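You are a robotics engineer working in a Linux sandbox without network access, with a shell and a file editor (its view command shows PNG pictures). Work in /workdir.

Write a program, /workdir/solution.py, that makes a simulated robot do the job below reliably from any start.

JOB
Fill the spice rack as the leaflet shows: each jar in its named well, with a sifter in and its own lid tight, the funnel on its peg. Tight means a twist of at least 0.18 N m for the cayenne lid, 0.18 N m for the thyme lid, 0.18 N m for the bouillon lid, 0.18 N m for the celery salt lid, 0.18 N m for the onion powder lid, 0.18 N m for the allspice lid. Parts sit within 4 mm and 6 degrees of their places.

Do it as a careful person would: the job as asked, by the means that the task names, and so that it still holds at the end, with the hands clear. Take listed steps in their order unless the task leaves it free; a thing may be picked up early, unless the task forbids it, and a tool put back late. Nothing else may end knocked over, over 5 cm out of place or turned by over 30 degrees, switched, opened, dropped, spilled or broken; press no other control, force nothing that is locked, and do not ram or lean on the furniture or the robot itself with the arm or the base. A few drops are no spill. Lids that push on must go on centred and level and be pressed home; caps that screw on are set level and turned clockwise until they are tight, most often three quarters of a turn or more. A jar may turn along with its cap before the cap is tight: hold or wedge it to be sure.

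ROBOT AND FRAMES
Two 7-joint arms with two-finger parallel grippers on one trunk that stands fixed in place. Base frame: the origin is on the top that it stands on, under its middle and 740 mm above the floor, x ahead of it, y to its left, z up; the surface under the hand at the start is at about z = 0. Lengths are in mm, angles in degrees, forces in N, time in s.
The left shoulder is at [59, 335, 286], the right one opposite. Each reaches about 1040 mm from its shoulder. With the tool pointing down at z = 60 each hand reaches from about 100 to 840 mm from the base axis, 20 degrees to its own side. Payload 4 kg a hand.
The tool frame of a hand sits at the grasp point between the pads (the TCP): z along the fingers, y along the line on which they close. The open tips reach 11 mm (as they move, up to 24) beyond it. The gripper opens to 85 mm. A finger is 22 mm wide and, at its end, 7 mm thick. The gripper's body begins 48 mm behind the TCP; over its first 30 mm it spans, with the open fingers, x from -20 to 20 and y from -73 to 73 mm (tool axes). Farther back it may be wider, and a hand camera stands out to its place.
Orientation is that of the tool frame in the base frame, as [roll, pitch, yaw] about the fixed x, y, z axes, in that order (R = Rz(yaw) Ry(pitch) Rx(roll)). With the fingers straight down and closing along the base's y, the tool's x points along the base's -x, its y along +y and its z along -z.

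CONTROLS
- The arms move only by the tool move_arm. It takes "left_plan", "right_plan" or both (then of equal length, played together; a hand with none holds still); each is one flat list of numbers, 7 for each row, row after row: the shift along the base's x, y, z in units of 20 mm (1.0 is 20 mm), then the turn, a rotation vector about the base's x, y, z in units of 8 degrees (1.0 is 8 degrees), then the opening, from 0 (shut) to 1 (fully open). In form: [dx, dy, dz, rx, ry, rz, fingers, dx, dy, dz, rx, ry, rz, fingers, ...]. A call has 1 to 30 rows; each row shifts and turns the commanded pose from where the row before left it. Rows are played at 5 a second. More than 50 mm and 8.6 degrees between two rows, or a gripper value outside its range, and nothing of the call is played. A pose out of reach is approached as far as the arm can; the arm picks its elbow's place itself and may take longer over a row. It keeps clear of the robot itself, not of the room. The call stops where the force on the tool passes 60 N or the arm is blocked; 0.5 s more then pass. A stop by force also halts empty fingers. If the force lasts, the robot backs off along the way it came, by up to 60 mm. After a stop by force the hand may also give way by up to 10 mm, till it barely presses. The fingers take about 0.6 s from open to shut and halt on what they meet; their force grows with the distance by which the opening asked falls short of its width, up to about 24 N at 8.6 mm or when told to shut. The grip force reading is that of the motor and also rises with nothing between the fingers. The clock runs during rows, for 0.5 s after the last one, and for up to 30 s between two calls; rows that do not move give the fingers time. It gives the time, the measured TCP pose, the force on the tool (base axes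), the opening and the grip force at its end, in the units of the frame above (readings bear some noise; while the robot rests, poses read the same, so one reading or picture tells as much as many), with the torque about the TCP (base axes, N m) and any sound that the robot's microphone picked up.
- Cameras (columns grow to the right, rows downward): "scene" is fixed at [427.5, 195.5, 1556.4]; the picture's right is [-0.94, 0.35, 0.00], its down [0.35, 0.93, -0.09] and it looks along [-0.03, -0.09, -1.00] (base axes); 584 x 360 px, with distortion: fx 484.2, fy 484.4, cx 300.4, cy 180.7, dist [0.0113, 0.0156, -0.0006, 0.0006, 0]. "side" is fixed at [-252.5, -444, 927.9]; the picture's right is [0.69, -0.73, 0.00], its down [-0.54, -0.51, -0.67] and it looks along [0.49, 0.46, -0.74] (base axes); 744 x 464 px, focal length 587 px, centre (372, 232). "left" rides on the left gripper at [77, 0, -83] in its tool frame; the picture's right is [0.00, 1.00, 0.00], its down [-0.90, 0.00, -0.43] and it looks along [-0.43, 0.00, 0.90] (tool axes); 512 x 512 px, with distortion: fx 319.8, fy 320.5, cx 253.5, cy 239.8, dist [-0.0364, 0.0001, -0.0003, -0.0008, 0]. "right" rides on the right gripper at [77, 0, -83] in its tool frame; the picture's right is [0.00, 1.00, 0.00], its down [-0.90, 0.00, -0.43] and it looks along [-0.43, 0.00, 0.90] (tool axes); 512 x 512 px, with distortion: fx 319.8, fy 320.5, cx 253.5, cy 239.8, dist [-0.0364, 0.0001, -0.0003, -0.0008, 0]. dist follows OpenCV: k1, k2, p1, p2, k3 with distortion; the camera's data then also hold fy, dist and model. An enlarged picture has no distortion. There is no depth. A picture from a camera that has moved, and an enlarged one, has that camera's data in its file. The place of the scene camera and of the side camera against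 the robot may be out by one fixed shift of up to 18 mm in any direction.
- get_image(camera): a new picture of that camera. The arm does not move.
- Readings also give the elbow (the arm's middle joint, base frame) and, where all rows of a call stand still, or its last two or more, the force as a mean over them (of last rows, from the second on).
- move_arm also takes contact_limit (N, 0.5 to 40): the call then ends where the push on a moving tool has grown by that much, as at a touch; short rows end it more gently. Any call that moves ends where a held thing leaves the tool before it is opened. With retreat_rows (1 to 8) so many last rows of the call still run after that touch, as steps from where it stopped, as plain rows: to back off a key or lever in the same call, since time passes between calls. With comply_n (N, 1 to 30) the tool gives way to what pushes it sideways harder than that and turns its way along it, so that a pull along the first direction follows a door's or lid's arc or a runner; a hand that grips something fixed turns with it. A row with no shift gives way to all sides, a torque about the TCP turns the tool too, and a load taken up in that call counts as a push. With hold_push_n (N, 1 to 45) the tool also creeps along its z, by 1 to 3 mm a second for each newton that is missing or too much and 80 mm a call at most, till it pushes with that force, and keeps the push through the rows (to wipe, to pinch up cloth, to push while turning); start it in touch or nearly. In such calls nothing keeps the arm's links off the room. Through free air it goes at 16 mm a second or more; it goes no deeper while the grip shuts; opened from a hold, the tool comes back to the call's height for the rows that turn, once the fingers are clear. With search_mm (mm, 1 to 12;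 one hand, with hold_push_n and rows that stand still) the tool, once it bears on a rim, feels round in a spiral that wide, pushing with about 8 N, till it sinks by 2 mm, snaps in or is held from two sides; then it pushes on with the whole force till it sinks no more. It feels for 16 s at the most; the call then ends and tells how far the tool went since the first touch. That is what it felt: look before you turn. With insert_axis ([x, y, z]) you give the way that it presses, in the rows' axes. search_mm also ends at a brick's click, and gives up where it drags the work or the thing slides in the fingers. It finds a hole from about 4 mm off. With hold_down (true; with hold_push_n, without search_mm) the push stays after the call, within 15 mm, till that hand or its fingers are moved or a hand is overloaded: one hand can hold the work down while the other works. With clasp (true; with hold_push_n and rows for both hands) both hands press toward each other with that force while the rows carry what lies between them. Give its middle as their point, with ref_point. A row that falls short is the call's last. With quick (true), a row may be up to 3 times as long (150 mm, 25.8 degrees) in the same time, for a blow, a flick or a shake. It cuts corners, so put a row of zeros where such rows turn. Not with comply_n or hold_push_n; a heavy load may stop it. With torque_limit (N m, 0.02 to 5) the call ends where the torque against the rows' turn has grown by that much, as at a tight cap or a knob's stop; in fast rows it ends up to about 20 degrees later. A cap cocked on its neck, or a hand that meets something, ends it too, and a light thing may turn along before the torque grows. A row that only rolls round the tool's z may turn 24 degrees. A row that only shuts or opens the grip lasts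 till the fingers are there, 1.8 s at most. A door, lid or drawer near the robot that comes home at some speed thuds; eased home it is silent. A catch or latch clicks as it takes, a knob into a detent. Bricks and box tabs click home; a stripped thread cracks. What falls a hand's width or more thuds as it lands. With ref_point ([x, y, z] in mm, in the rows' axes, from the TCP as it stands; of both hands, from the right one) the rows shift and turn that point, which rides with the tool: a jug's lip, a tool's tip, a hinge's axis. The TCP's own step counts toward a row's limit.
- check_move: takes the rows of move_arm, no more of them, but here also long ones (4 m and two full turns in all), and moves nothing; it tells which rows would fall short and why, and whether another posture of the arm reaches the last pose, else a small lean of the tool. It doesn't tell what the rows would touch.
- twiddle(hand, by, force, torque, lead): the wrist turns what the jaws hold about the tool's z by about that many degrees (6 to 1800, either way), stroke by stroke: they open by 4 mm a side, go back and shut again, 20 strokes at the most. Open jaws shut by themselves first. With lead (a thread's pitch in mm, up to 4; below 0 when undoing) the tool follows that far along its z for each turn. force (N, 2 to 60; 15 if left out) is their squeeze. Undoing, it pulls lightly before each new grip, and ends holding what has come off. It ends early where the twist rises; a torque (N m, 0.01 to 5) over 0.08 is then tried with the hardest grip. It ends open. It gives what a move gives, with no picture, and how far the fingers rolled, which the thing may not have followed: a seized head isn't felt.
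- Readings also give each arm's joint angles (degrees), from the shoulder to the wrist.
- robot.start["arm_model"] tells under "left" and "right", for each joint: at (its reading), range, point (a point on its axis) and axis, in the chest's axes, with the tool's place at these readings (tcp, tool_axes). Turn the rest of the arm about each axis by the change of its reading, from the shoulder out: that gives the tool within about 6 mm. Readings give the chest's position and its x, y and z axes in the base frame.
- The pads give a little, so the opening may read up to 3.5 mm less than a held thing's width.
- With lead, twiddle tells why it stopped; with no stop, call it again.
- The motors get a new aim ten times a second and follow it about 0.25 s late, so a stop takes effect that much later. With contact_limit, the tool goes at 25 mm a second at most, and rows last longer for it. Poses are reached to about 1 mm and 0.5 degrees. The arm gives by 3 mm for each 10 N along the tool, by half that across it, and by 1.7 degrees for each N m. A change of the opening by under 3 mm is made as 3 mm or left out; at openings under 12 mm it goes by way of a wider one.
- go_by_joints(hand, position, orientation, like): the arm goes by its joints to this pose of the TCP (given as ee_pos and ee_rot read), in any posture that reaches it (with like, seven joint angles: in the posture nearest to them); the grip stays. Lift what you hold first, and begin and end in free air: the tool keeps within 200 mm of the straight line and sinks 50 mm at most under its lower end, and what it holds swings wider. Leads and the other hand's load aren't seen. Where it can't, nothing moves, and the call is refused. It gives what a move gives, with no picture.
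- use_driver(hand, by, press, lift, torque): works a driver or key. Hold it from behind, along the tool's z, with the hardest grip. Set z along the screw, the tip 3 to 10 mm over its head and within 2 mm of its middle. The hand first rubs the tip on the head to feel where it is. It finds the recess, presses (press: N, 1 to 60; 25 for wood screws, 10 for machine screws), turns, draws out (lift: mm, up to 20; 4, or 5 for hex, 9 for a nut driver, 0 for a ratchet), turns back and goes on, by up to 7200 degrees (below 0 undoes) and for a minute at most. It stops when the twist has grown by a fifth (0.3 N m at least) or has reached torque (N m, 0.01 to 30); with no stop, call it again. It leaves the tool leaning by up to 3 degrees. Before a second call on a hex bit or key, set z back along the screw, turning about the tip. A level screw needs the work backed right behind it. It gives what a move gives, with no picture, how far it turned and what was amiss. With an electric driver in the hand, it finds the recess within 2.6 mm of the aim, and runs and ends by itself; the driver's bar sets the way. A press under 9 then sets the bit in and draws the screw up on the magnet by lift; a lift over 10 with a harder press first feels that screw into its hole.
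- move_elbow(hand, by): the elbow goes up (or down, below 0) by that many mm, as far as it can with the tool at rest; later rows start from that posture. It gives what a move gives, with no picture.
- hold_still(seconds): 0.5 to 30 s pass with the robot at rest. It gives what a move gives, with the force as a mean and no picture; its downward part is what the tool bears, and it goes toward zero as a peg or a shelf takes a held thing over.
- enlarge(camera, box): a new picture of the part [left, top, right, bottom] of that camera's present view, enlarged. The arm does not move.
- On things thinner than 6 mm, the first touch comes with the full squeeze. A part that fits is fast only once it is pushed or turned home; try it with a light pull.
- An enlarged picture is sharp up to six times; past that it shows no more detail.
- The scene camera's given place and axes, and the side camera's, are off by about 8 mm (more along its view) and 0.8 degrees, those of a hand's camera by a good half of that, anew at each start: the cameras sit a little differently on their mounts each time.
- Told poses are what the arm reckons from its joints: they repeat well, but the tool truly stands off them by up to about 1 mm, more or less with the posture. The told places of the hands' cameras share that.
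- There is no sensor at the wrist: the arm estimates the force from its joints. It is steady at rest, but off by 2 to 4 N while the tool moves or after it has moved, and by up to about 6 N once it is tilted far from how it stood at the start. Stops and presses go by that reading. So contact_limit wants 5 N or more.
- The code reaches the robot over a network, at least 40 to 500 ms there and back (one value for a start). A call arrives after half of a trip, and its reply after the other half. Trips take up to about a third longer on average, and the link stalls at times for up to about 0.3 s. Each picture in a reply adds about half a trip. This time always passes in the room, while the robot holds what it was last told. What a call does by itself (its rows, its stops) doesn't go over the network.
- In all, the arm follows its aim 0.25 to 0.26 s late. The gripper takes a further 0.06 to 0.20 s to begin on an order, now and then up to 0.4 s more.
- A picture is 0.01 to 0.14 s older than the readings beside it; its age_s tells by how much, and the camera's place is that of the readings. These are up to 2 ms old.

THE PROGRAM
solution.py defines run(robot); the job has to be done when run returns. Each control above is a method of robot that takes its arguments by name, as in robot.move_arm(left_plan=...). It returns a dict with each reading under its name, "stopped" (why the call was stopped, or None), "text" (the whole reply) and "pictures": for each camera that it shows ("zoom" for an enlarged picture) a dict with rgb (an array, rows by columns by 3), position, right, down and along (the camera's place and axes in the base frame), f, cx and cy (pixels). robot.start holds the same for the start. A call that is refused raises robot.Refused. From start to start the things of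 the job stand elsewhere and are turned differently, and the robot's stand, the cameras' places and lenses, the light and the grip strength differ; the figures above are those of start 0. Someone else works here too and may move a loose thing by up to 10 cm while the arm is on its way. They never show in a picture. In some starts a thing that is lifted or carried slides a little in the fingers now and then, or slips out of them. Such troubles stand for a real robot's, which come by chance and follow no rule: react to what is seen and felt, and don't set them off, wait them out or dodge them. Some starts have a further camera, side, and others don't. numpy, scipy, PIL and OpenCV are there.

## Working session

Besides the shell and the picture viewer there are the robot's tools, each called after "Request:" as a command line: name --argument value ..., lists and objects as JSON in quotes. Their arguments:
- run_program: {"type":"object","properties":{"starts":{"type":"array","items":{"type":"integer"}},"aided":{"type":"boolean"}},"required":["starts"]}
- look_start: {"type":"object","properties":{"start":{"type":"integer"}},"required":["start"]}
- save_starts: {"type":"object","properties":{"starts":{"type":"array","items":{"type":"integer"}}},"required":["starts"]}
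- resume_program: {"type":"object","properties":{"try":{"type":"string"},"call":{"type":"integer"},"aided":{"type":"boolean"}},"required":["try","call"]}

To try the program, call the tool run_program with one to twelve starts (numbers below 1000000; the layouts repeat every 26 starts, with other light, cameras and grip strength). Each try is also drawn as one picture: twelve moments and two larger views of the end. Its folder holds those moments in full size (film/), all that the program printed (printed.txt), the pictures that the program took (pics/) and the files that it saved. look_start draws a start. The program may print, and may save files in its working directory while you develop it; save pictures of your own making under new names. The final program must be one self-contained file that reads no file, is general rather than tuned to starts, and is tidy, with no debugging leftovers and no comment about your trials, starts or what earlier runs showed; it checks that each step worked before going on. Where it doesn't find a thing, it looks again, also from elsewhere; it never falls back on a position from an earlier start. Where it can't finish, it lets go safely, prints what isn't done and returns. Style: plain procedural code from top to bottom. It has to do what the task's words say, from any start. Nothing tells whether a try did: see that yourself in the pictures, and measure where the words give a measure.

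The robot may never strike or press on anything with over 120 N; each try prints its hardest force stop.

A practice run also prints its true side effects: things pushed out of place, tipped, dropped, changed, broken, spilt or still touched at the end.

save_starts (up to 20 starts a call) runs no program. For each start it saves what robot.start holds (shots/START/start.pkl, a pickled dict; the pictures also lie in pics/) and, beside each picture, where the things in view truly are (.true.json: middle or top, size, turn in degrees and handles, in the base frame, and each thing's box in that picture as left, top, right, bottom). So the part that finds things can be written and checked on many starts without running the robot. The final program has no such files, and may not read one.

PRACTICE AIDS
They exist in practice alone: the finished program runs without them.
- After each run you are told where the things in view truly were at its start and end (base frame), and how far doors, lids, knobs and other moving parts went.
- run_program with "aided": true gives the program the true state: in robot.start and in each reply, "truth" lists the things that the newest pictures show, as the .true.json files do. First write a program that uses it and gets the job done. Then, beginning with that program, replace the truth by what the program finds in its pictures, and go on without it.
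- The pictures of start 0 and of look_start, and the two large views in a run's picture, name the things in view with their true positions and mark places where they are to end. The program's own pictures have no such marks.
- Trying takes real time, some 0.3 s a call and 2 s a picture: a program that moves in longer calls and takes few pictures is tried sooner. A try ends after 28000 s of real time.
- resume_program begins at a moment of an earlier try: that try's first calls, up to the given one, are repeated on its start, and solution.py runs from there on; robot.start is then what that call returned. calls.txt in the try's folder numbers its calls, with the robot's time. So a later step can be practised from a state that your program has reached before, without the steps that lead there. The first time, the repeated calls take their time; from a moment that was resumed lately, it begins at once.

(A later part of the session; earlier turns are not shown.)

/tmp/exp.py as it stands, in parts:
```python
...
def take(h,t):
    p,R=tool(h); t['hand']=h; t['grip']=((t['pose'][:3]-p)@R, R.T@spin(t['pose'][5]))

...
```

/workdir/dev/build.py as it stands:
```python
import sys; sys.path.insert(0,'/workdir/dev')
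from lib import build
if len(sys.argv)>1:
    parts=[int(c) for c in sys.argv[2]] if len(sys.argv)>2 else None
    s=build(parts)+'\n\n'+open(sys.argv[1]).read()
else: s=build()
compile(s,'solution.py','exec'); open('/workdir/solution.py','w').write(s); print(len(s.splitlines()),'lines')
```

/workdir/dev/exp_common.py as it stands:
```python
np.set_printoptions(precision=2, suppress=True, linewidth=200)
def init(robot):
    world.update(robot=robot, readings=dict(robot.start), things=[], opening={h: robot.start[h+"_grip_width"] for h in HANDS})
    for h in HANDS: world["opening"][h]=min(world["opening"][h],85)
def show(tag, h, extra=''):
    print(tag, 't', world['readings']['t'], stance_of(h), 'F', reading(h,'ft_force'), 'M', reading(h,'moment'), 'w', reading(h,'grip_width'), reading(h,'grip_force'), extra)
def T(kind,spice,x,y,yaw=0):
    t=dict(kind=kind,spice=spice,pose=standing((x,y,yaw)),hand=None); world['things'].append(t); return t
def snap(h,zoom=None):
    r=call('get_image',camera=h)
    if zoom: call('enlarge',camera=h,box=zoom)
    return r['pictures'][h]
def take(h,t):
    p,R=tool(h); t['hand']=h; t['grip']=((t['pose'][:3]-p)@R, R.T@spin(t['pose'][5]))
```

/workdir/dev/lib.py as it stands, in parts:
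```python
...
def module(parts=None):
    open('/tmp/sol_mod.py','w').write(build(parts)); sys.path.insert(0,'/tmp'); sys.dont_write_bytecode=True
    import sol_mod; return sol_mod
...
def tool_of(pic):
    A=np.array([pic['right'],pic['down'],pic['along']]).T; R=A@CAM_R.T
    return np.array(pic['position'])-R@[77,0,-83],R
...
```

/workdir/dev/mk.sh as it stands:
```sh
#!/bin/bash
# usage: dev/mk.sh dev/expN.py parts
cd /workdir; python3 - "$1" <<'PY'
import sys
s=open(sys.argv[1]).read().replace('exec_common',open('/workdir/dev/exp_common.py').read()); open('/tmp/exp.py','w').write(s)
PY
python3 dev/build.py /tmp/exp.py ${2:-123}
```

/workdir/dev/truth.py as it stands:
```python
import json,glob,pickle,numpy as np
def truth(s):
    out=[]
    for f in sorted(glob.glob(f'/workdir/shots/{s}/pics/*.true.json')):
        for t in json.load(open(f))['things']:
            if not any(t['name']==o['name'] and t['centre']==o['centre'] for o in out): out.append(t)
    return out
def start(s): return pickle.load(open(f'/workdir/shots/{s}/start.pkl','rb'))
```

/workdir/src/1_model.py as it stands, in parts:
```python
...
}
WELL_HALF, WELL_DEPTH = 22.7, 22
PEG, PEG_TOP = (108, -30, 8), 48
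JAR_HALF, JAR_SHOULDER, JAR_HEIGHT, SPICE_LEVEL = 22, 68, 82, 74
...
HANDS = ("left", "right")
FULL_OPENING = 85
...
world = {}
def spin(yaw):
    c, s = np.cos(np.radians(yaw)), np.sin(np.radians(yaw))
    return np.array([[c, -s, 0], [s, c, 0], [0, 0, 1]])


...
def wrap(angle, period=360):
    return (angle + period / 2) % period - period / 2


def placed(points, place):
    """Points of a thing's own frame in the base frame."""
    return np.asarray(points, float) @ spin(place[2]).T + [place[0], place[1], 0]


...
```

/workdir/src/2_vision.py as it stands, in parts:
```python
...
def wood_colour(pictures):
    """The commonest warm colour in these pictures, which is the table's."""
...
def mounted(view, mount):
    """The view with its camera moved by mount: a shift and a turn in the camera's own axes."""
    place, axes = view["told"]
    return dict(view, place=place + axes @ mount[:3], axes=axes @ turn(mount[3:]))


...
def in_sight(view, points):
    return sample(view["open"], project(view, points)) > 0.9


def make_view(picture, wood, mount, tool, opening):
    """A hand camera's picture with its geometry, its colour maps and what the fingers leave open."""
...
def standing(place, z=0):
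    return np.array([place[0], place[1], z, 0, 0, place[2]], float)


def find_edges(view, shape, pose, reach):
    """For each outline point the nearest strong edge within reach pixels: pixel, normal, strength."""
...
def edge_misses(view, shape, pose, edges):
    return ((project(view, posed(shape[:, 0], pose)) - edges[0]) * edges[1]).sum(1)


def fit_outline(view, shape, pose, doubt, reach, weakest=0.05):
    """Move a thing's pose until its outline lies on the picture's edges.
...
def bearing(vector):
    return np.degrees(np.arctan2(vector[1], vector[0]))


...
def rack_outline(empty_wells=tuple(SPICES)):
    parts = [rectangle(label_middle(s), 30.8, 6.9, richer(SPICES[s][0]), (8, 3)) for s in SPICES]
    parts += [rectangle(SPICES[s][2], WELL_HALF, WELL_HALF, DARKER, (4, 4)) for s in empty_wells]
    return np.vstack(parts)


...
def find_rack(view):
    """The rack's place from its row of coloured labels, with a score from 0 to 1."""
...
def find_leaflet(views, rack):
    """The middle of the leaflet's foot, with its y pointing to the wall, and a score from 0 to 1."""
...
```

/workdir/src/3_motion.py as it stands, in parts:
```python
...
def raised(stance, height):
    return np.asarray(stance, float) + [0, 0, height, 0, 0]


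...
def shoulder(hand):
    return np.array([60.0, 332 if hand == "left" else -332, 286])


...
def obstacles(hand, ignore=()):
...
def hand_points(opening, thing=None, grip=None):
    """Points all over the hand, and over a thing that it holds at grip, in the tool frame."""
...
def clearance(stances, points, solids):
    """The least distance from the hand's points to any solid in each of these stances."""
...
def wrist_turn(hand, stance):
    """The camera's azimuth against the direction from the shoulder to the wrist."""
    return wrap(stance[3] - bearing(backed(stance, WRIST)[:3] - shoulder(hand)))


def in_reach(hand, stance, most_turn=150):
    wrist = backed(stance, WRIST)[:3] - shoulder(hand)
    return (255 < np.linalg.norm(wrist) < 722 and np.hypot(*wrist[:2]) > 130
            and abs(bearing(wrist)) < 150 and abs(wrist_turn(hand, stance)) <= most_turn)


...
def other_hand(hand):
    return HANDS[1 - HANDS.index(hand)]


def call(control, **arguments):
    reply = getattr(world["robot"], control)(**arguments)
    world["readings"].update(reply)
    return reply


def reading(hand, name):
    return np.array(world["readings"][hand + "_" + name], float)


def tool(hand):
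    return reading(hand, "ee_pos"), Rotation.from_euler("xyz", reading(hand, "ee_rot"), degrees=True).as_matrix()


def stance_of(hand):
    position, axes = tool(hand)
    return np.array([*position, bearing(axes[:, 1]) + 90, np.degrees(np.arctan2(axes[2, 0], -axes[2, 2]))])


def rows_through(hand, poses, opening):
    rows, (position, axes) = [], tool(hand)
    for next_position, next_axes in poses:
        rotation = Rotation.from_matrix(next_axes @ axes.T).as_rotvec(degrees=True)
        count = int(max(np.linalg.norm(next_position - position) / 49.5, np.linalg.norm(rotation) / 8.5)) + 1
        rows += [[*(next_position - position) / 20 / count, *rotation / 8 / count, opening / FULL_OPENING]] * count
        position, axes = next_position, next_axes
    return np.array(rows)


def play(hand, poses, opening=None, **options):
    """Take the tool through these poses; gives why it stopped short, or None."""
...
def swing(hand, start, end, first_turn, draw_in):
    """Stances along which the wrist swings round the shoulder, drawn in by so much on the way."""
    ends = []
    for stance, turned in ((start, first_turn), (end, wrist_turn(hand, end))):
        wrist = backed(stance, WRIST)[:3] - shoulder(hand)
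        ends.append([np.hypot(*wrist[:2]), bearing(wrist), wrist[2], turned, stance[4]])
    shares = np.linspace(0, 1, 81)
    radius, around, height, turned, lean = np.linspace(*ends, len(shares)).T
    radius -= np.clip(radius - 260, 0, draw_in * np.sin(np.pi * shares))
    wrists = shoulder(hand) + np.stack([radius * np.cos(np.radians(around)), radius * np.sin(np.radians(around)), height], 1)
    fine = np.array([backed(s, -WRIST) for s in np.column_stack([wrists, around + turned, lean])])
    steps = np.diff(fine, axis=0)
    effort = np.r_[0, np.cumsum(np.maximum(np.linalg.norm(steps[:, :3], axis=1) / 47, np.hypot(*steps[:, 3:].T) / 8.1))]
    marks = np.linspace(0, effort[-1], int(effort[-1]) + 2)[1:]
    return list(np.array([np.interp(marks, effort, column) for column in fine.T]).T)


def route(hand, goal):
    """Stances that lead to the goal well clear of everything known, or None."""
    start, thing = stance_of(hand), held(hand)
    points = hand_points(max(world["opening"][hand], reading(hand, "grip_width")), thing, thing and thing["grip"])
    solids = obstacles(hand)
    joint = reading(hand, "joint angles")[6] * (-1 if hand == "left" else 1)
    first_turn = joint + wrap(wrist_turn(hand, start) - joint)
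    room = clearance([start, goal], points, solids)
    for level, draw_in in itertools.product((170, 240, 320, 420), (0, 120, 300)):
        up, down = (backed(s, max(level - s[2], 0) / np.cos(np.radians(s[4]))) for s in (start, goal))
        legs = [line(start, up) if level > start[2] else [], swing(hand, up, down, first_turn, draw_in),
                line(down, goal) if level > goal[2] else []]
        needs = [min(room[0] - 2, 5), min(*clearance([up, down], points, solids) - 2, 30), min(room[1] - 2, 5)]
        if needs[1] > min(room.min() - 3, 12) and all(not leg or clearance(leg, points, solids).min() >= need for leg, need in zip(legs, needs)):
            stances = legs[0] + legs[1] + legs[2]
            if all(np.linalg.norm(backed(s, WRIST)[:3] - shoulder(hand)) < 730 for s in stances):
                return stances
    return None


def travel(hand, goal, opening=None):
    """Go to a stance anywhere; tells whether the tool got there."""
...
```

View /workdir/v/a.png

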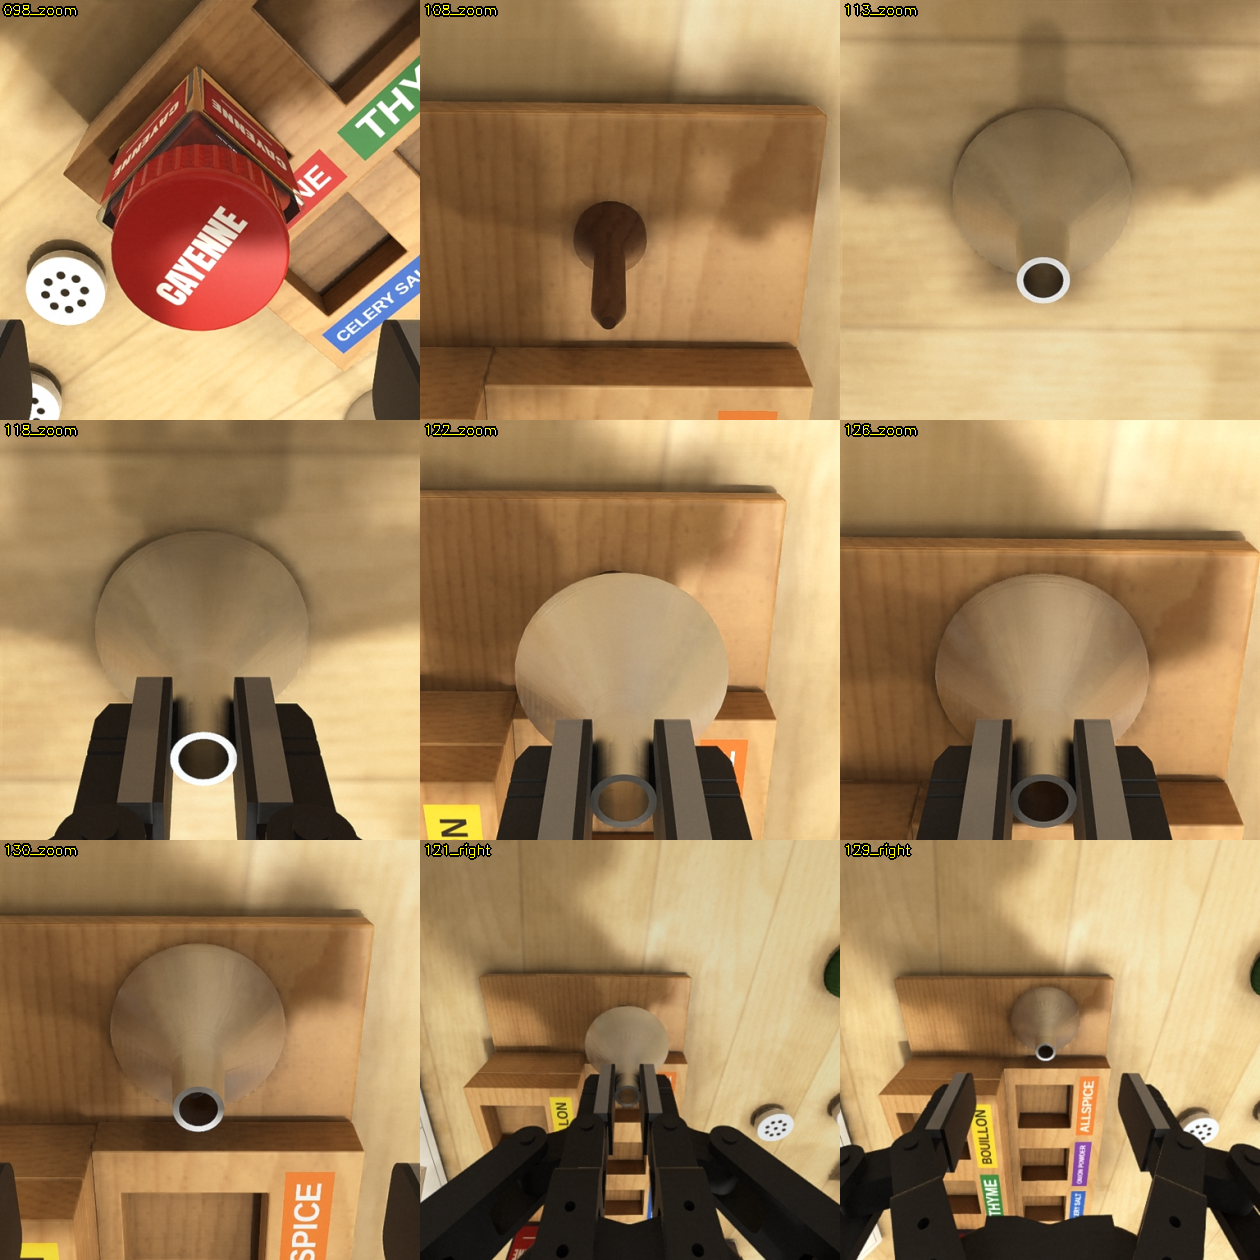

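```bash
cd /workdir
python3 - <<'EOF'
p='/workdir/src/1_model.py'; s=open(p).read()
s=s.replace('WELL_HALF, WELL_DEPTH = 22.7, 22','WELL_HALF, WELL_DEPTH = 22.7, 18').replace('(108, -30, 8), 48','(108, -30, 12), 52')
open(p,'w').write(s)
EOF
cat > src/4_look.py <<'EOF'


# ---------------------------------------------------------------------------------------------
# Looking around
# ---------------------------------------------------------------------------------------------

def snapshot(hand):
    picture = call("get_image", camera=hand)["pictures"][hand]
    if hand not in world["wood"]:
        world["wood"][hand] = wood_colour([picture])
    return make_view(picture, world["wood"][hand], world["mount"][hand], tool(hand), reading(hand, "grip_width"))


def usable(hand, stances, room=25):
    """Those of the stances that the empty hand can take."""
    stances = [s for s in stances if in_reach(hand, s)]
    if not stances:
        return []
    return [s for s, gap in zip(stances, clearance(stances, hand_points(FULL_OPENING), obstacles(hand))) if gap >= room]


def around_shoulder(hand, radius, around, height, turned=0):
    """An upright stance; around counts outward from straight ahead."""
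    around *= 1 if hand == "left" else -1
    return np.array([*(shoulder(hand) + spin(around) @ [radius, 0, 0])[:2], height, around + turned, 0])


def viewpoint(point, height, azimuth):
    """The upright stance that brings a point to the middle of the picture's open part."""
    return np.array([*(point[:2] + spin(azimuth)[:2, 0] * (0.22 * height - 65)), height, azimuth, 0])


def lift_elbow(hand):
    if abs(reading(hand, "joint angles")[2]) > 40:
        call("move_elbow", hand=hand, by=200)


def park(hand):
    """Take the hand out of the way, high up on its own side."""
    places = usable(hand, [around_shoulder(hand, radius, around, 380) for around in (70, 100, 125, 45, 20) for radius in (260, 180)], 50)
    if any(np.linalg.norm(place[:3] - tool(hand)[0]) < 10 for place in places):
        return
    for place in places:
        if travel(hand, place):
            lift_elbow(hand)
            return


def first_views():
    """Draw both hands up and back, where nothing can be in the way, and look over the table."""
    views = {}
    for hand in sorted(HANDS, key=lambda h: -abs(tool(h)[0][1])):
        goal = np.array([260, 220 if hand == "left" else -220, 460, 180, -10])
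        start = stance_of(hand)
        up = raised(start, max(340 - start[2], 0))
        play(hand, map(tool_at, [up] + swing(hand, up, goal, turn_now(hand), 0)), FULL_OPENING)
    for hand in HANDS:
        views[hand] = [snapshot(hand)]
    return views


def calibrate(hand, views):
    """Fit the camera's mount, and with it the rack's place, to all views that show the empty rack."""
    shape, sightings = rack_outline(), []
    for view in views:
        score, place = find_rack(view)
        if score > 0.6:
            pose, fit = fit_outline(view, shape, standing(place), (8, 8, 6, 1.5, 1.5, 3), 4)
            edges = find_edges(view, shape, pose, 1.5)
            if fit > 0.6:
                sightings.append((view, edges, pose[[0, 1, 5]]))
    sightings = [s for s in sightings if np.hypot(*(s[2] - sightings[-1][2])[:2]) < 30]
    if not sightings:
        return

    def misses(figures):
        mount, place, strays = figures[:6], figures[6:9], figures[9:].reshape(-1, 3)
        parts = [edge_misses(mounted(view, mount), shape, standing(place) + [*stray, 0, 0, 0], edges)[edges[2] > 0.06]
                 for (view, edges, _), stray in zip(sightings, strays)]
        parts = [np.arcsinh(part / 0.4) * 0.4 / 0.6 for part in parts]
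        known = wrap(place - world["rack"]) / [0.7, 0.7, 0.2] * bool(world["calibrated"])
        return np.concatenate(parts + [mount / [3, 3, 4, 0.5, 0.5, 0.5], strays.ravel() / 0.4, known])

    figures = least_squares(misses, np.r_[np.zeros(6), sightings[-1][2], np.zeros(3 * len(sightings))]).x
    world["mount"][hand] = figures[:6]
    if not world["calibrated"] and len(sightings) > 2:
        world["rack"], world["calibrated"] = figures[6:9], True


def rack_views(hand):
    """Pictures of the rack from all round, high and low by turns."""
    middle, views = placed((-32, 0, 0), world["rack"]), []
    outward = bearing(middle - shoulder(hand))
    sense = -1 if turn_now(hand) > 0 else 1
    for turned, height in ((-135, 260), (-45, 180), (45, 260), (135, 180)):
        for stance in usable(hand, [viewpoint(middle, z, outward + sense * turned) for z in (height, 200, 330)])[:1]:
            if travel(hand, stance):
                views.append(snapshot(hand))
    return views


def sweep(hand, height, turned, angles):
    """Pictures from a circle round the shoulder, drawn in where something is in the way."""
    views = []
    for around in angles:
        for stance in usable(hand, [around_shoulder(hand, r, around, height, turned) for r in (400, 310, 220)], 40)[:1]:
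            if travel(hand, stance):
                views.append(snapshot(hand))
    return views


def get_bearings():
    """Find the rack and the leaflet, calibrate both cameras and take pictures of the whole table."""
    views = first_views()
    score, world["rack"] = max((find_rack(views[hand][0]) for hand in HANDS), key=lambda found: found[0])
    score, world["leaflet"] = find_leaflet([views[hand][0] for hand in HANDS], world["rack"])
    for hand in sorted(HANDS, key=lambda h: np.hypot(*(world["rack"] - shoulder(h))[:2])):
        park(other_hand(hand))
        views[hand] += rack_views(hand)
        views[hand] += sweep(hand, 400, 90 if hand == "left" else -90, (-85, -45, -5, 35, 75, 115))
        calibrate(hand, views[hand])
    return [mounted(view, world["mount"][hand]) for hand in HANDS for view in views[hand]]
EOF
python3 - <<'EOF'
p='/workdir/src/3_motion.py'; s=open(p).read()
s=s.replace('''    joint = reading(hand, "joint angles")[6] * (-1 if hand == "left" else 1)
    first_turn = joint + wrap(wrist_turn(hand, start) - joint)
''','').replace('swing(hand, up, down, first_turn, draw_in),','swing(hand, up, down, turn_now(hand), draw_in),')
s=s.replace('''def rows_through(''','''def turn_now(hand):
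    """The wrist's present turn, counted the way that its last joint is wound."""
    joint = reading(hand, "joint angles")[6] * (-1 if hand == "left" else 1)
    return joint + wrap(wrist_turn(hand, stance_of(hand)) - joint)


def rows_through(''')
open(p,'w').write(s)
EOF
cat > dev/eval_rack.py <<'EOF'
from lib import *
from truth import *
import time
S=module([1,2]);np.set_printoptions(precision=1,suppress=True)
t0=time.time()
for s in range(0,26):
    st=start(s);T=truth(s);rk=[t for t in T if 'rack' in t['name']][0];rp=np.array((*rk['centre'][:2],rk['yaw']))
    vs=[S.make_view(st['pictures'][h],S.wood_colour([st['pictures'][h]]),np.zeros(6),tool_of(st['pictures'][h]),85) for h in S.HANDS]
    f=[S.find_rack(v) for v in vs]
    print(s,rp,[(round(float(a),2),None if b is None else S.wrap(b-rp).round().tolist(), round(float(S.in_sight(v,S.placed(S.rack_outline(())[:,0],rp)).mean()),1)) for (a,b),v in zip(f,vs)],S.find_leaflet(vs,rp))
print(time.time()-t0)
EOF
cd dev; python3 eval_rack.py
```

```text
0 [408. 118.  80.] [(0.9, [-4.0, 3.0, 1.0], 1.0), (0.93, [-1.0, -2.0, 1.0], 1.0)] (np.float32(0.91620207), array([534.8,  67.4, 272. ]))
1 [380.  99. -89.] [(0.87, [-2.0, -8.0, -1.0], 1.0), (0.48, [-3.0, -13.0, -1.0], 0.5)] (np.float32(0.86747026), array([520.2,  91.4, -89. ]))
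2 [385.  99. -73.] [(0.95, [5.0, -4.0, -2.0], 1.0), (0.27, [-35.0, -66.0, -158.0], 0.3)] (np.float32(0.9224229), array([528.9,  36.5, -91. ]))
3 [ 416. -165.  -95.] [(0.9, [-4.0, -5.0, -1.0], 1.0), (0.2, [-55.0, 18.0, 125.0], 0.0)] (np.float32(0.9310077), array([519.8, -93.2, -89. ]))
4 [273.  15. -90.] [(0.72, [0.0, -2.0, 0.0], 0.7), (0.92, [-2.0, 0.0, 0.0], 0.9)] (np.float32(0.9448026), array([478.6,   2.2, -88. ]))
5 [381.   5. -92.] [(0.95, [3.0, -0.0, -1.0], 1.0), (0.28, [66.0, -62.0, 20.0], 0.1)] (np.float32(0.95666856), array([520.2,  29.9, -88. ]))
6 [ 397. -345.  -96.] [(0.58, [-5.0, 19.0, 0.0], 0.5), (0.29, [168.0, -17.0, 30.0], 0.4)] (np.float32(0.94798297), array([ 522., -340.,  -90.]))
7 [383. 118. -93.] [(0.47, [3.0, -8.0, 0.0], 0.3), (0.88, [-4.0, -8.0, 0.0], 1.0)] (np.float32(0.95437795), array([522.8, 130.4, -89. ]))
8 [413.  64. -84.] [(0.97, [2.0, -1.0, 0.0], 1.0), (0.22, [-81.0, -37.0, 57.0], 0.0)] (np.float32(0.8315248), array([530.5,  -6.9, -88. ]))
9 [342. 156. -92.] [(0.94, [5.0, -1.0, -1.0], 1.0), (0.26, [-151.0, 12.0, 2.0], 0.2)] (np.float32(0.9252422), array([512., 211., -90.]))
10 [411.  52. -82.] [(0.98, [-3.0, -10.0, -2.0], 1.0), (0.17, [53.0, -169.0, 91.0], 0.1)] (np.float32(0.94410044), array([526.,  77., -90.]))
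11 [ 413. -143.  -85.] [(0.97, [-2.0, -2.0, -2.0], 1.0), (0.26, [170.0, 156.0, 130.0], 0.0)] (np.float32(0.9266855), array([ 524.9, -177.2,  -87. ]))
12 [380. -29.  77.] [(0.95, [-7.0, 1.0, 1.0], 1.0), (0.25, [171.0, 82.0, -80.0], 0.0)] (np.float32(0.92228085), array([503.5, -92.6, 273. ]))
13 [ 394. -343.   95.] [(0.38, [-7.0, 6.0, -2.0], 0.4), (0.97, [-2.0, 2.0, 1.0], 1.0)] (np.float32(0.9165508), array([ 523.3, -326.2,  273. ]))
14 [413.  58. -81.] [(0.95, [-2.0, -1.0, 0.0], 1.0), (0.19, [109.0, -137.0, 75.0], 0.0)] (np.float32(0.9715858), array([532.8,  70.1, -89. ]))
15 [418.  64. -93.] [(0.94, [-2.0, 3.0, 0.0], 1.0), (0.25, [43.0, 159.0, 114.0], 0.0)] (np.float32(0.8090579), array([518.2,  50.7, -89. ]))
16 [ 394.   82. -105.] [(0.83, [3.0, 1.0, 0.0], 1.0), (0.26, [32.0, -31.0, -60.0], 0.0)] (np.float32(0.9292867), array([526.1, -35.7, -89. ]))
17 [397.  74. -81.] [(0.5, [-4.0, 1.0, 0.0], 0.5), (0.25, [86.0, 154.0, 66.0], 0.0)] (np.float32(0.93754816), array([515.8, 100.3, -87. ]))
18 [394. 166. -82.] [(0.76, [3.0, 7.0, 1.0], 0.5), (0.62, [6.0, 2.0, 1.0], 0.6)] (np.float32(0.89001346), array([529.4, 165.4, -86. ]))
19 [399.  79. -82.] [(0.96, [4.0, -8.0, 1.0], 1.0), (0.25, [-10.0, 140.0, -161.0], 0.0)] (np.float32(0.9349799), array([534.,  84., -90.]))
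20 [ 333.   37. -130.] [(0.4, [3.0, -0.0, 1.0], 0.4), (0.97, [6.0, -3.0, 1.0], 1.0)] (np.float32(0.9212573), array([ 422.9,  -57.4, -132. ]))
21 [421.   4. -87.] [(0.42, [-4.0, 6.0, 0.0], 0.5), (0.28, [66.0, 24.0, -24.0], 0.0)] (np.float32(0.57162625), array([ 744.1, -277.5,  -97. ]))
22 [359. -19. -82.] [(0.95, [7.0, -4.0, 1.0], 0.8), (0.17, [85.0, 52.0, 112.0], 0.1)] (np.float32(0.91911143), array([ 498.4, -103.9,  -94. ]))
23 [373.  78.  97.] [(0.85, [3.0, 9.0, -1.0], 0.9), (0.78, [0.0, 1.0, -1.0], 0.7)] (np.float32(0.97022504), array([507.3,  34.5, 275. ]))
24 [422. 172. -85.] [(0.96, [-1.0, 3.0, 1.0], 1.0), (0.29, [71.0, 16.0, 172.0], 0.0)] (np.float32(0.7213132), array([527.2, 158.8, -89. ]))
25 [369. -55. -84.] [(0.86, [-1.0, -2.0, 0.0], 0.9), (0.26, [102.0, -33.0, -75.0], 0.0)] (np.float32(0.9331453), array([529., -45., -90.]))
31.84213614463806
```

```bash
cd /workdir; df -h . | tail -1; du -sh runs shots; cat > dev/rec.py <<'EOF'
import pickle, time
np.set_printoptions(precision=2, suppress=True, linewidth=200)
REC=[]
_snapshot=snapshot
def snapshot(hand):
    v=_snapshot(hand)
    REC.append(dict(hand=hand,tool=tool(hand),opening=float(reading(hand,'grip_width')),t=world['readings']['t'],joints=reading(hand,'joint angles'),tag=world.get('tag'),
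                    things=[dict(t) for t in world['things']],rack=world.get('rack')))
    return v
def dump():
    pickle.dump(dict(rec=REC,**{k:world.get(k) for k in ('wood','mount','rack','leaflet','things')}),open('rec.pkl','wb'))
_play=play
def play(hand,poses,opening=None,**o):
    s=_play(hand,poses,opening,**o)
    if s and 'changed by as much' not in s: print('   STOP',hand,world['readings']['t'],stance_of(hand),s[:150])
    return s
_travel=travel
def travel(hand,goal,opening=None):
    ok=_travel(hand,goal,opening)
    if not ok: print('   NO TRAVEL',hand,world['readings']['t'],np.array(goal),'at',stance_of(hand))
    return ok
EOF
cat > dev/exp6.py <<'EOF'
exec_rec
def run(robot):
    world.update(robot=robot, readings=dict(robot.start), things=[], opening={h: 85 for h in HANDS}, wood={}, mount={h: np.zeros(6) for h in HANDS}, calibrated=False)
    t0=time.time()
    try:
        views=get_bearings()
        print(len(views),world['rack'],world['leaflet'],world['mount']['left'],world['mount']['right'],'real',round(time.time()-t0), 'max j3',max(abs(r['joints'][2]) for r in REC))
    finally: dump()
EOF
sed -i "s#s=open(sys.argv\[1\]).read()#s=open(sys.argv[1]).read().replace('exec_rec',open('/workdir/dev/rec.py').read())#" dev/mk.sh
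dev/mk.sh dev/exp6.py 1234; cd /tmp; for s in 0 6 20; do python3 /workdir/dev/mock.py $s; done
```

```text
/dev/vda        252G  1.9G   80G   3% /
116M	runs
308M	shots
916 lines
22 [406.88 122.36  80.7 ] [533.08  68.28 271.  ] [ 0.    0.91 -3.34 -0.44  0.22  0.1 ] [ 4.03 -0.9   8.89 -0.11  0.66 -0.39] real 7 max j3 0.0
47 calls 7.602794170379639
18 [ 392.14 -326.33  264.  ] [ 522.14 -336.33  270.  ] [0. 0. 0. 0. 0. 0.] [0. 0. 0. 0. 0. 0.] real 4 max j3 0.0
40 calls 4.273136138916016
   NO TRAVEL right 4.4 [  14.85 -588.05  380.   -100.      0.  ] at [ 260. -220.  460.  180.  -10.]
   NO TRAVEL right 4.4 [  28.74 -509.27  380.   -100.      0.  ] at [ 260. -220.  460.  180.  -10.]
   NO TRAVEL right 4.4 [ -89.13 -544.98  380.   -125.      0.  ] at [ 260. -220.  460.  180.  -10.]
   NO TRAVEL right 41.1 [357.78  66.31 260.   -82.42   0.  ] at [ -43.24 -479.45  380.    235.     -0.  ]
   NO TRAVEL right 41.1 [333.63  55.22 180.     7.58   0.  ] at [ -43.24 -479.45  380.    235.     -0.  ]
   NO TRAVEL right 41.1 [359.84  50.84 260.    97.58   0.  ] at [ -43.24 -479.45  380.    235.     -0.  ]
   NO TRAVEL right 41.1 [383.98  61.93 180.   187.58   0.  ] at [ -43.24 -479.45  380.    235.     -0.  ]
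   NO TRAVEL right 41.1 [ 94.86  66.48 400.    -5.     0.  ] at [ -43.24 -479.45  380.    235.     -0.  ]
   NO TRAVEL right 41.1 [342.84 -49.16 400.   -45.     0.  ] at [ -43.24 -479.45  380.    235.     -0.  ]
   NO TRAVEL right 41.1 [ 279.16 -312.83  400.    -85.      0.  ] at [ -43.24 -479.45  380.    235.     -0.  ]
13 [338.67  33.71 231.  ] [412.79 -62.76 227.  ] [0. 0. 0. 0. 0. 0.] [ 0.   -1.71  6.41 -0.32  0.13  0.06] real 5 max j3 0.0
29 calls 4.783070087432861
```

```bash
cd /workdir; python3 - <<'EOF'
p='/workdir/src/3_motion.py'; s=open(p).read()
s=s.replace('''    radius -= np.clip(radius - 260, 0, draw_in * np.sin(np.pi * shares))
''','''    least = np.sqrt(np.maximum(265 ** 2 - height ** 2, 140 ** 2))
    radius -= np.clip(radius - least, 0, draw_in * np.minimum(1.5 * np.sin(np.pi * shares), 1))
''')
open(p,'w').write(s)
p='/workdir/src/4_look.py'; s=open(p).read()
s=s.replace("for around in (70, 100, 125, 45, 20) for radius in (260, 180)], 50)","for around in (70, 45, 20, -10, -35) for radius in (260, 180)], 45)")
open(p,'w').write(s)
EOF
dev/mk.sh dev/exp6.py 1234; cd /tmp; for s in 20; do python3 /workdir/dev/mock.py $s; done
```

```text
917 lines
20 [340.15  32.21 229.76] [412.79 -62.76 227.  ] [0. 0. 0. 0. 0. 0.] [ 0.   -1.77  6.66 -0.33  0.19  0.09] real 5 max j3 0.0
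42 calls 5.086469650268555
```

Request:
run_program --starts '[0,6,20,25,1,4]'

```text
start 0: the program ran to its end; ended at 83 s after 48 calls; force stops 0; side effects: none; picture: runs/018_start0/film.png
truly, at the start (base frame, mm): spice rack middle [408.0, 118.0, 31.0], turned 80.0 degrees; cayenne jar middle [502.0, 463.0, 41.0], turned 101.0 degrees; jar sifter middle [353.0, 529.0, 8.0], turned 73.0 degrees; thyme jar middle [224.0, 28.0, 41.0], turned 74.0 degrees; jar sifter middle [165.0, 406.0, 8.0], turned 81.0 degrees; bouillon jar middle [377.0, 352.0, 41.0], turned -62.0 degrees; jar sifter middle [243.0, 194.0, 8.0], turned 107.0 degrees; celery salt jar middle [284.0, 347.0, 41.0], turned -139.0 degrees; jar sifter middle [443.0, -89.0, 8.0], turned -127.0 degrees; onion powder jar middle [428.0, 470.0, 41.0], turned -16.0 degrees; jar sifter middle [310.0, -155.0, 8.0], turned -162.0 degrees; allspice jar middle [597.0, 353.0, 41.0], turned 26.0 degrees; jar sifter middle [295.0, -285.0, 8.0], turned -177.0 degrees; spice funnel middle [384.0, -267.0, 25.0], turned 142.0 degrees; cayenne lid middle [362.0, -423.0, 11.0], turned -83.0 degrees; thyme lid middle [77.0, -115.0, 11.0], turned 160.0 degrees
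truly, at the end (base frame, mm): spice rack middle [408.0, 118.0, 31.0], turned 80.0 degrees; cayenne jar middle [502.0, 463.0, 41.0], turned 101.0 degrees; jar sifter middle [353.0, 529.0, 8.0], turned 73.0 degrees; thyme jar middle [224.0, 28.0, 41.0], turned 74.0 degrees; jar sifter middle [165.0, 406.0, 8.0], turned 81.0 degrees; bouillon jar middle [377.0, 352.0, 41.0], turned -62.0 degrees; jar sifter middle [243.0, 194.0, 8.0], turned 107.0 degrees; celery salt jar middle [284.0, 347.0, 41.0], turned -139.0 degrees; jar sifter middle [443.0, -89.0, 8.0], turned -127.0 degrees; onion powder jar middle [428.0, 470.0, 41.0], turned -16.0 degrees; jar sifter middle [310.0, -155.0, 8.0], turned -162.0 degrees; allspice jar middle [597.0, 353.0, 41.0], turned 26.0 degrees; jar sifter middle [295.0, -285.0, 8.0], turned -177.0 degrees; spice funnel middle [384.0, -267.0, 25.0], turned 142.0 degrees; cayenne lid middle [362.0, -423.0, 11.0], turned -83.0 degrees; thyme lid middle [77.0, -115.0, 11.0], turned 160.0 degrees
22 [405.83 116.95  80.38] [533.06  67.42 271.  ] [-4.61  0.93 -3.53 -0.35  0.04  0.42] [ 0.67 -1.27  8.28 -0.05  0.56 -0.22] real 88 max j3 75.2

start 6: the program ran to its end; ended at 82 s after 40 calls; force stops 0; side effects: none; picture: runs/018_start6/film.png
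truly, at the start (base frame, mm): spice rack middle [397.0, -345.0, 31.0], turned -96.0 degrees; cayenne jar middle [209.0, -328.0, 41.0], turned 109.0 degrees; jar sifter middle [424.0, -37.0, 8.0], turned 143.0 degrees; thyme jar middle [488.0, -140.0, 41.0], turned -2.0 degrees; jar sifter middle [225.0, -258.0, 8.0], turned -178.0 degrees; bouillon jar middle [385.0, 69.0, 41.0], turned 137.0 degrees; jar sifter middle [528.0, -34.0, 8.0], turned -12.0 degrees; celery salt jar middle [376.0, -116.0, 41.0], turned 27.0 degrees; jar sifter middle [316.0, -644.0, 8.0], turned -159.0 degrees; onion powder jar middle [256.0, -113.0, 41.0], turned 54.0 degrees; jar sifter middle [297.0, -553.0, 8.0], turned 12.0 degrees; allspice jar middle [74.0, -77.0, 41.0], turned 122.0 degrees; jar sifter middle [161.0, -718.0, 8.0], turned -103.0 degrees; spice funnel middle [213.0, -498.0, 25.0], turned -67.0 degrees; cayenne lid middle [570.0, -617.0, 11.0], turned 120.0 degrees; thyme lid middle [366.0, -810.0, 11.0], turned -5.0 degrees
truly, at the end (base frame, mm): spice rack middle [397.0, -345.0, 31.0], turned -96.0 degrees; cayenne jar middle [209.0, -328.0, 41.0], turned 109.0 degrees; jar sifter middle [424.0, -37.0, 8.0], turned 143.0 degrees; thyme jar middle [488.0, -140.0, 41.0], turned -2.0 degrees; jar sifter middle [225.0, -258.0, 8.0], turned -178.0 degrees; bouillon jar middle [385.0, 69.0, 41.0], turned 137.0 degrees; jar sifter middle [528.0, -34.0, 8.0], turned -12.0 degrees; celery salt jar middle [376.0, -116.0, 41.0], turned 27.0 degrees; jar sifter middle [316.0, -644.0, 8.0], turned -159.0 degrees; onion powder jar middle [256.0, -113.0, 41.0], turned 54.0 degrees; jar sifter middle [297.0, -553.0, 8.0], turned 12.0 degrees; allspice jar middle [74.0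, -77.0, 41.0], turned 122.0 degrees; jar sifter middle [161.0, -718.0, 8.0], turned -103.0 degrees; spice funnel middle [213.0, -498.0, 25.0], turned -67.0 degrees; cayenne lid middle [570.0, -617.0, 11.0], turned 120.0 degrees; thyme lid middle [366.0, -810.0, 11.0], turned -5.0 degrees
18 [ 397.15 -345.68  264.25] [ 525.35 -334.89  268.  ] [-3.7   3.11  9.1  -0.06  0.05  0.09] [-1.51  0.44  3.38 -0.13  0.09  0.1 ] real 91 max j3 72.7

start 20: the program ran to its end; ended at 74 s after 41 calls; force stops 0; side effects: none; picture: runs/018_start20/film.png
truly, at the start (base frame, mm): spice rack middle [333.0, 37.0, 31.0], turned -130.0 degrees; cayenne jar middle [517.0, 435.0, 41.0], turned 91.0 degrees; jar sifter middle [673.0, 372.0, 8.0], turned -135.0 degrees; thyme jar middle [512.0, 294.0, 41.0], turned 36.0 degrees; jar sifter middle [140.0, 171.0, 8.0], turned 173.0 degrees; bouillon jar middle [719.0, 124.0, 41.0], turned -144.0 degrees; jar sifter middle [403.0, 316.0, 8.0], turned -19.0 degrees; celery salt jar middle [651.0, 183.0, 41.0], turned -34.0 degrees; jar sifter middle [164.0, 98.0, 8.0], turned -58.0 degrees; onion powder jar middle [271.0, 295.0, 41.0], turned -85.0 degrees; jar sifter middle [150.0, -269.0, 8.0], turned 19.0 degrees; allspice jar middle [318.0, 219.0, 41.0], turned -161.0 degrees; jar sifter middle [109.0, 23.0, 8.0], turned -176.0 degrees; spice funnel middle [-122.0, -28.0, 25.0], turned 104.0 degrees; cayenne lid middle [-11.0, -133.0, 11.0], turned 96.0 degrees; thyme lid middle [232.0, -161.0, 11.0], turned 96.0 degrees
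truly, at the end (base frame, mm): spice rack middle [333.0, 37.0, 31.0], turned -130.0 degrees; cayenne jar middle [517.0, 435.0, 41.0], turned 91.0 degrees; jar sifter middle [673.0, 372.0, 8.0], turned -135.0 degrees; thyme jar middle [512.0, 294.0, 41.0], turned 36.0 degrees; jar sifter middle [140.0, 171.0, 8.0], turned 173.0 degrees; bouillon jar middle [719.0, 124.0, 41.0], turned -144.0 degrees; jar sifter middle [403.0, 316.0, 8.0], turned -19.0 degrees; celery salt jar middle [651.0, 183.0, 41.0], turned -34.0 degrees; jar sifter middle [164.0, 98.0, 8.0], turned -58.0 degrees; onion powder jar middle [271.0, 295.0, 41.0], turned -85.0 degrees; jar sifter middle [150.0, -269.0, 8.0], turned 19.0 degrees; allspice jar middle [318.0, 219.0, 41.0], turned -161.0 degrees; jar sifter middle [109.0, 23.0, 8.0], turned -176.0 degrees; spice funnel middle [-122.0, -28.0, 25.0], turned 104.0 degrees; cayenne lid middle [-11.0, -133.0, 11.0], turned 96.0 degrees; thyme lid middle [232.0, -161.0, 11.0], turned 96.0 degrees
   NO TRAVEL left 36.9 [163.53 718.37 400.   165.     0.  ] at [356.  600.4 400.2 132.1   0.1]
   NO TRAVEL left 37.9 [-109.05  694.52  400.    205.      0.  ] at [355.  601.7 400.1 132.1   0.1]
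18 [332.54  36.33 230.24] [428.81 -46.37 227.  ] [ 1.31  0.7  -4.67 -0.02  0.04  0.17] [ 4.21 -6.76  3.72 -0.21  0.23 -0.33] real 83 max j3 143.6

start 25: the program ran to its end; ended at 104 s after 50 calls; force stops 0; side effects: none; picture: runs/018_start25/film.png
truly, at the start (base frame, mm): spice rack middle [369.0, -55.0, 31.0], turned -84.0 degrees; cayenne jar middle [457.0, 142.0, 41.0], turned 116.0 degrees; jar sifter middle [456.0, 353.0, 8.0], turned -169.0 degrees; thyme jar middle [340.0, 407.0, 41.0], turned -83.0 degrees; jar sifter middle [385.0, 152.0, 8.0], turned 12.0 degrees; bouillon jar middle [155.0, 360.0, 41.0], turned -8.0 degrees; jar sifter middle [350.0, 218.0, 8.0], turned -132.0 degrees; celery salt jar middle [430.0, 232.0, 41.0], turned 132.0 degrees; jar sifter middle [520.0, -456.0, 8.0], turned 2.0 degrees; onion powder jar middle [231.0, 312.0, 41.0], turned -138.0 degrees; jar sifter middle [189.0, -67.0, 8.0], turned 84.0 degrees; allspice jar middle [170.0, 184.0, 41.0], turned 10.0 degrees; jar sifter middle [112.0, -91.0, 8.0], turned 109.0 degrees; spice funnel middle [208.0, 83.0, 25.0], turned -162.0 degrees; cayenne lid middle [594.0, -420.0, 11.0], turned 109.0 degrees; thyme lid middle [174.0, -223.0, 11.0], turned -70.0 degrees
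truly, at the end (base frame, mm): spice rack middle [369.0, -55.0, 31.0], turned -84.0 degrees; cayenne jar middle [457.0, 142.0, 41.0], turned 116.0 degrees; jar sifter middle [456.0, 353.0, 8.0], turned -169.0 degrees; thyme jar middle [340.0, 407.0, 41.0], turned -83.0 degrees; jar sifter middle [385.0, 152.0, 8.0], turned 12.0 degrees; bouillon jar middle [155.0, 360.0, 41.0], turned -8.0 degrees; jar sifter middle [350.0, 218.0, 8.0], turned -132.0 degrees; celery salt jar middle [430.0, 232.0, 41.0], turned 132.0 degrees; jar sifter middle [520.0, -456.0, 8.0], turned 2.0 degrees; onion powder jar middle [231.0, 312.0, 41.0], turned -138.0 degrees; jar sifter middle [189.0, -67.0, 8.0], turned 84.0 degrees; allspice jar middle [170.0, 184.0, 41.0], turned 10.0 degrees; jar sifter middle [112.0, -91.0, 8.0], turned 109.0 degrees; spice funnel middle [208.0, 83.0, 25.0], turned -162.0 degrees; cayenne lid middle [594.0, -420.0, 11.0], turned 109.0 degrees; thyme lid middle [174.0, -223.0, 11.0], turned -70.0 degrees
22 [369.38 -54.75 275.99] [532.5  -27.39 270.  ] [ 1.89  1.07  3.05  0.29  0.14 -0.49] [-0.38  1.71 -2.99 -0.3   0.67 -0.23] real 112 max j3 90.9

start 1: the program ran to its end; ended at 84 s after 47 calls; force stops 0; side effects: none; picture: runs/018_start1/film.png
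truly, at the start (base frame, mm): spice rack middle [380.0, 99.0, 31.0], turned -89.0 degrees; cayenne jar middle [185.0, 301.0, 41.0], turned 57.0 degrees; jar sifter middle [358.0, 554.0, 8.0], turned -95.0 degrees; thyme jar middle [611.0, 372.0, 41.0], turned 39.0 degrees; jar sifter middle [498.0, 199.0, 8.0], turned -3.0 degrees; bouillon jar middle [329.0, 381.0, 41.0], turned -120.0 degrees; jar sifter middle [105.0, 458.0, 8.0], turned -51.0 degrees; celery salt jar middle [215.0, 405.0, 41.0], turned -25.0 degrees; jar sifter middle [399.0, -269.0, 8.0], turned 7.0 degrees; onion powder jar middle [447.0, 352.0, 41.0], turned 89.0 degrees; jar sifter middle [158.0, 153.0, 8.0], turned 23.0 degrees; allspice jar middle [248.0, 198.0, 41.0], turned 174.0 degrees; jar sifter middle [195.0, -224.0, 8.0], turned -18.0 degrees; spice funnel middle [237.0, 57.0, 25.0], turned 36.0 degrees; cayenne lid middle [545.0, -356.0, 11.0], turned 113.0 degrees; thyme lid middle [419.0, -94.0, 11.0], turned 98.0 degrees
truly, at the end (base frame, mm): spice rack middle [380.0, 99.0, 31.0], turned -89.0 degrees; cayenne jar middle [185.0, 301.0, 41.0], turned 57.0 degrees; jar sifter middle [358.0, 554.0, 8.0], turned -95.0 degrees; thyme jar middle [611.0, 372.0, 41.0], turned 39.0 degrees; jar sifter middle [498.0, 199.0, 8.0], turned -3.0 degrees; bouillon jar middle [329.0, 381.0, 41.0], turned -120.0 degrees; jar sifter middle [105.0, 458.0, 8.0], turned -51.0 degrees; celery salt jar middle [215.0, 405.0, 41.0], turned -25.0 degrees; jar sifter middle [399.0, -269.0, 8.0], turned 7.0 degrees; onion powder jar middle [447.0, 352.0, 41.0], turned 89.0 degrees; jar sifter middle [158.0, 153.0, 8.0], turned 23.0 degrees; allspice jar middle [248.0, 198.0, 41.0], turned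 174.0 degrees; jar sifter middle [195.0, -224.0, 8.0], turned -18.0 degrees; spice funnel middle [237.0, 57.0, 25.0], turned 36.0 degrees; cayenne lid middle [545.0, -356.0, 11.0], turned 113.0 degrees; thyme lid middle [419.0, -94.0, 11.0], turned 98.0 degrees
22 [379.98  98.24 271.23] [520.3   93.82 270.  ] [ 3.32  1.93 -0.73 -0.06  0.63 -0.29] [ 3.59  5.03 -1.89  0.03 -0.23  0.24] real 92 max j3 83.8

start 4: the program ran to its end; ended at 84 s after 49 calls; force stops 0; side effects: none; picture: runs/018_start4/film.png
truly, at the start (base frame, mm): spice rack middle [273.0, 15.0, 31.0], turned -90.0 degrees; cayenne jar middle [402.0, 156.0, 41.0], turned 108.0 degrees; jar sifter middle [282.0, 258.0, 8.0], turned 119.0 degrees; thyme jar middle [457.0, 262.0, 41.0], turned -4.0 degrees; jar sifter middle [529.0, 403.0, 8.0], turned -141.0 degrees; bouillon jar middle [163.0, 430.0, 41.0], turned -106.0 degrees; jar sifter middle [6.0, 133.0, 8.0], turned -103.0 degrees; celery salt jar middle [204.0, 209.0, 41.0], turned -47.0 degrees; jar sifter middle [73.0, 67.0, 8.0], turned 144.0 degrees; onion powder jar middle [315.0, 338.0, 41.0], turned 114.0 degrees; jar sifter middle [300.0, -183.0, 8.0], turned -96.0 degrees; allspice jar middle [194.0, 321.0, 41.0], turned 146.0 degrees; jar sifter middle [28.0, -206.0, 8.0], turned 18.0 degrees; spice funnel middle [89.0, 171.0, 25.0], turned -86.0 degrees; cayenne lid middle [119.0, -212.0, 11.0], turned 139.0 degrees; thyme lid middle [392.0, -195.0, 11.0], turned 170.0 degrees
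truly, at the end (base frame, mm): spice rack middle [273.0, 15.0, 31.0], turned -90.0 degrees; cayenne jar middle [402.0, 156.0, 41.0], turned 108.0 degrees; jar sifter middle [282.0, 258.0, 8.0], turned 119.0 degrees; thyme jar middle [457.0, 262.0, 41.0], turned -4.0 degrees; jar sifter middle [529.0, 403.0, 8.0], turned -141.0 degrees; bouillon jar middle [163.0, 430.0, 41.0], turned -106.0 degrees; jar sifter middle [6.0, 133.0, 8.0], turned -103.0 degrees; celery salt jar middle [204.0, 209.0, 41.0], turned -47.0 degrees; jar sifter middle [73.0, 67.0, 8.0], turned 144.0 degrees; onion powder jar middle [315.0, 338.0, 41.0], turned 114.0 degrees; jar sifter middle [300.0, -183.0, 8.0], turned -96.0 degrees; allspice jar middle [194.0, 321.0, 41.0], turned 146.0 degrees; jar sifter middle [28.0, -206.0, 8.0], turned 18.0 degrees; spice funnel middle [89.0, 171.0, 25.0], turned -86.0 degrees; cayenne lid middle [119.0, -212.0, 11.0], turned 139.0 degrees; thyme lid middle [392.0, -195.0, 11.0], turned 170.0 degrees
22 [274.11  14.88 270.42] [474.37   1.76 270.  ] [-5.38 -3.74  3.18 -0.23  0.39 -0.07] [-1.3   1.7  -1.07 -0.18  0.34 -0.22] real 94 max j3 106.4
```

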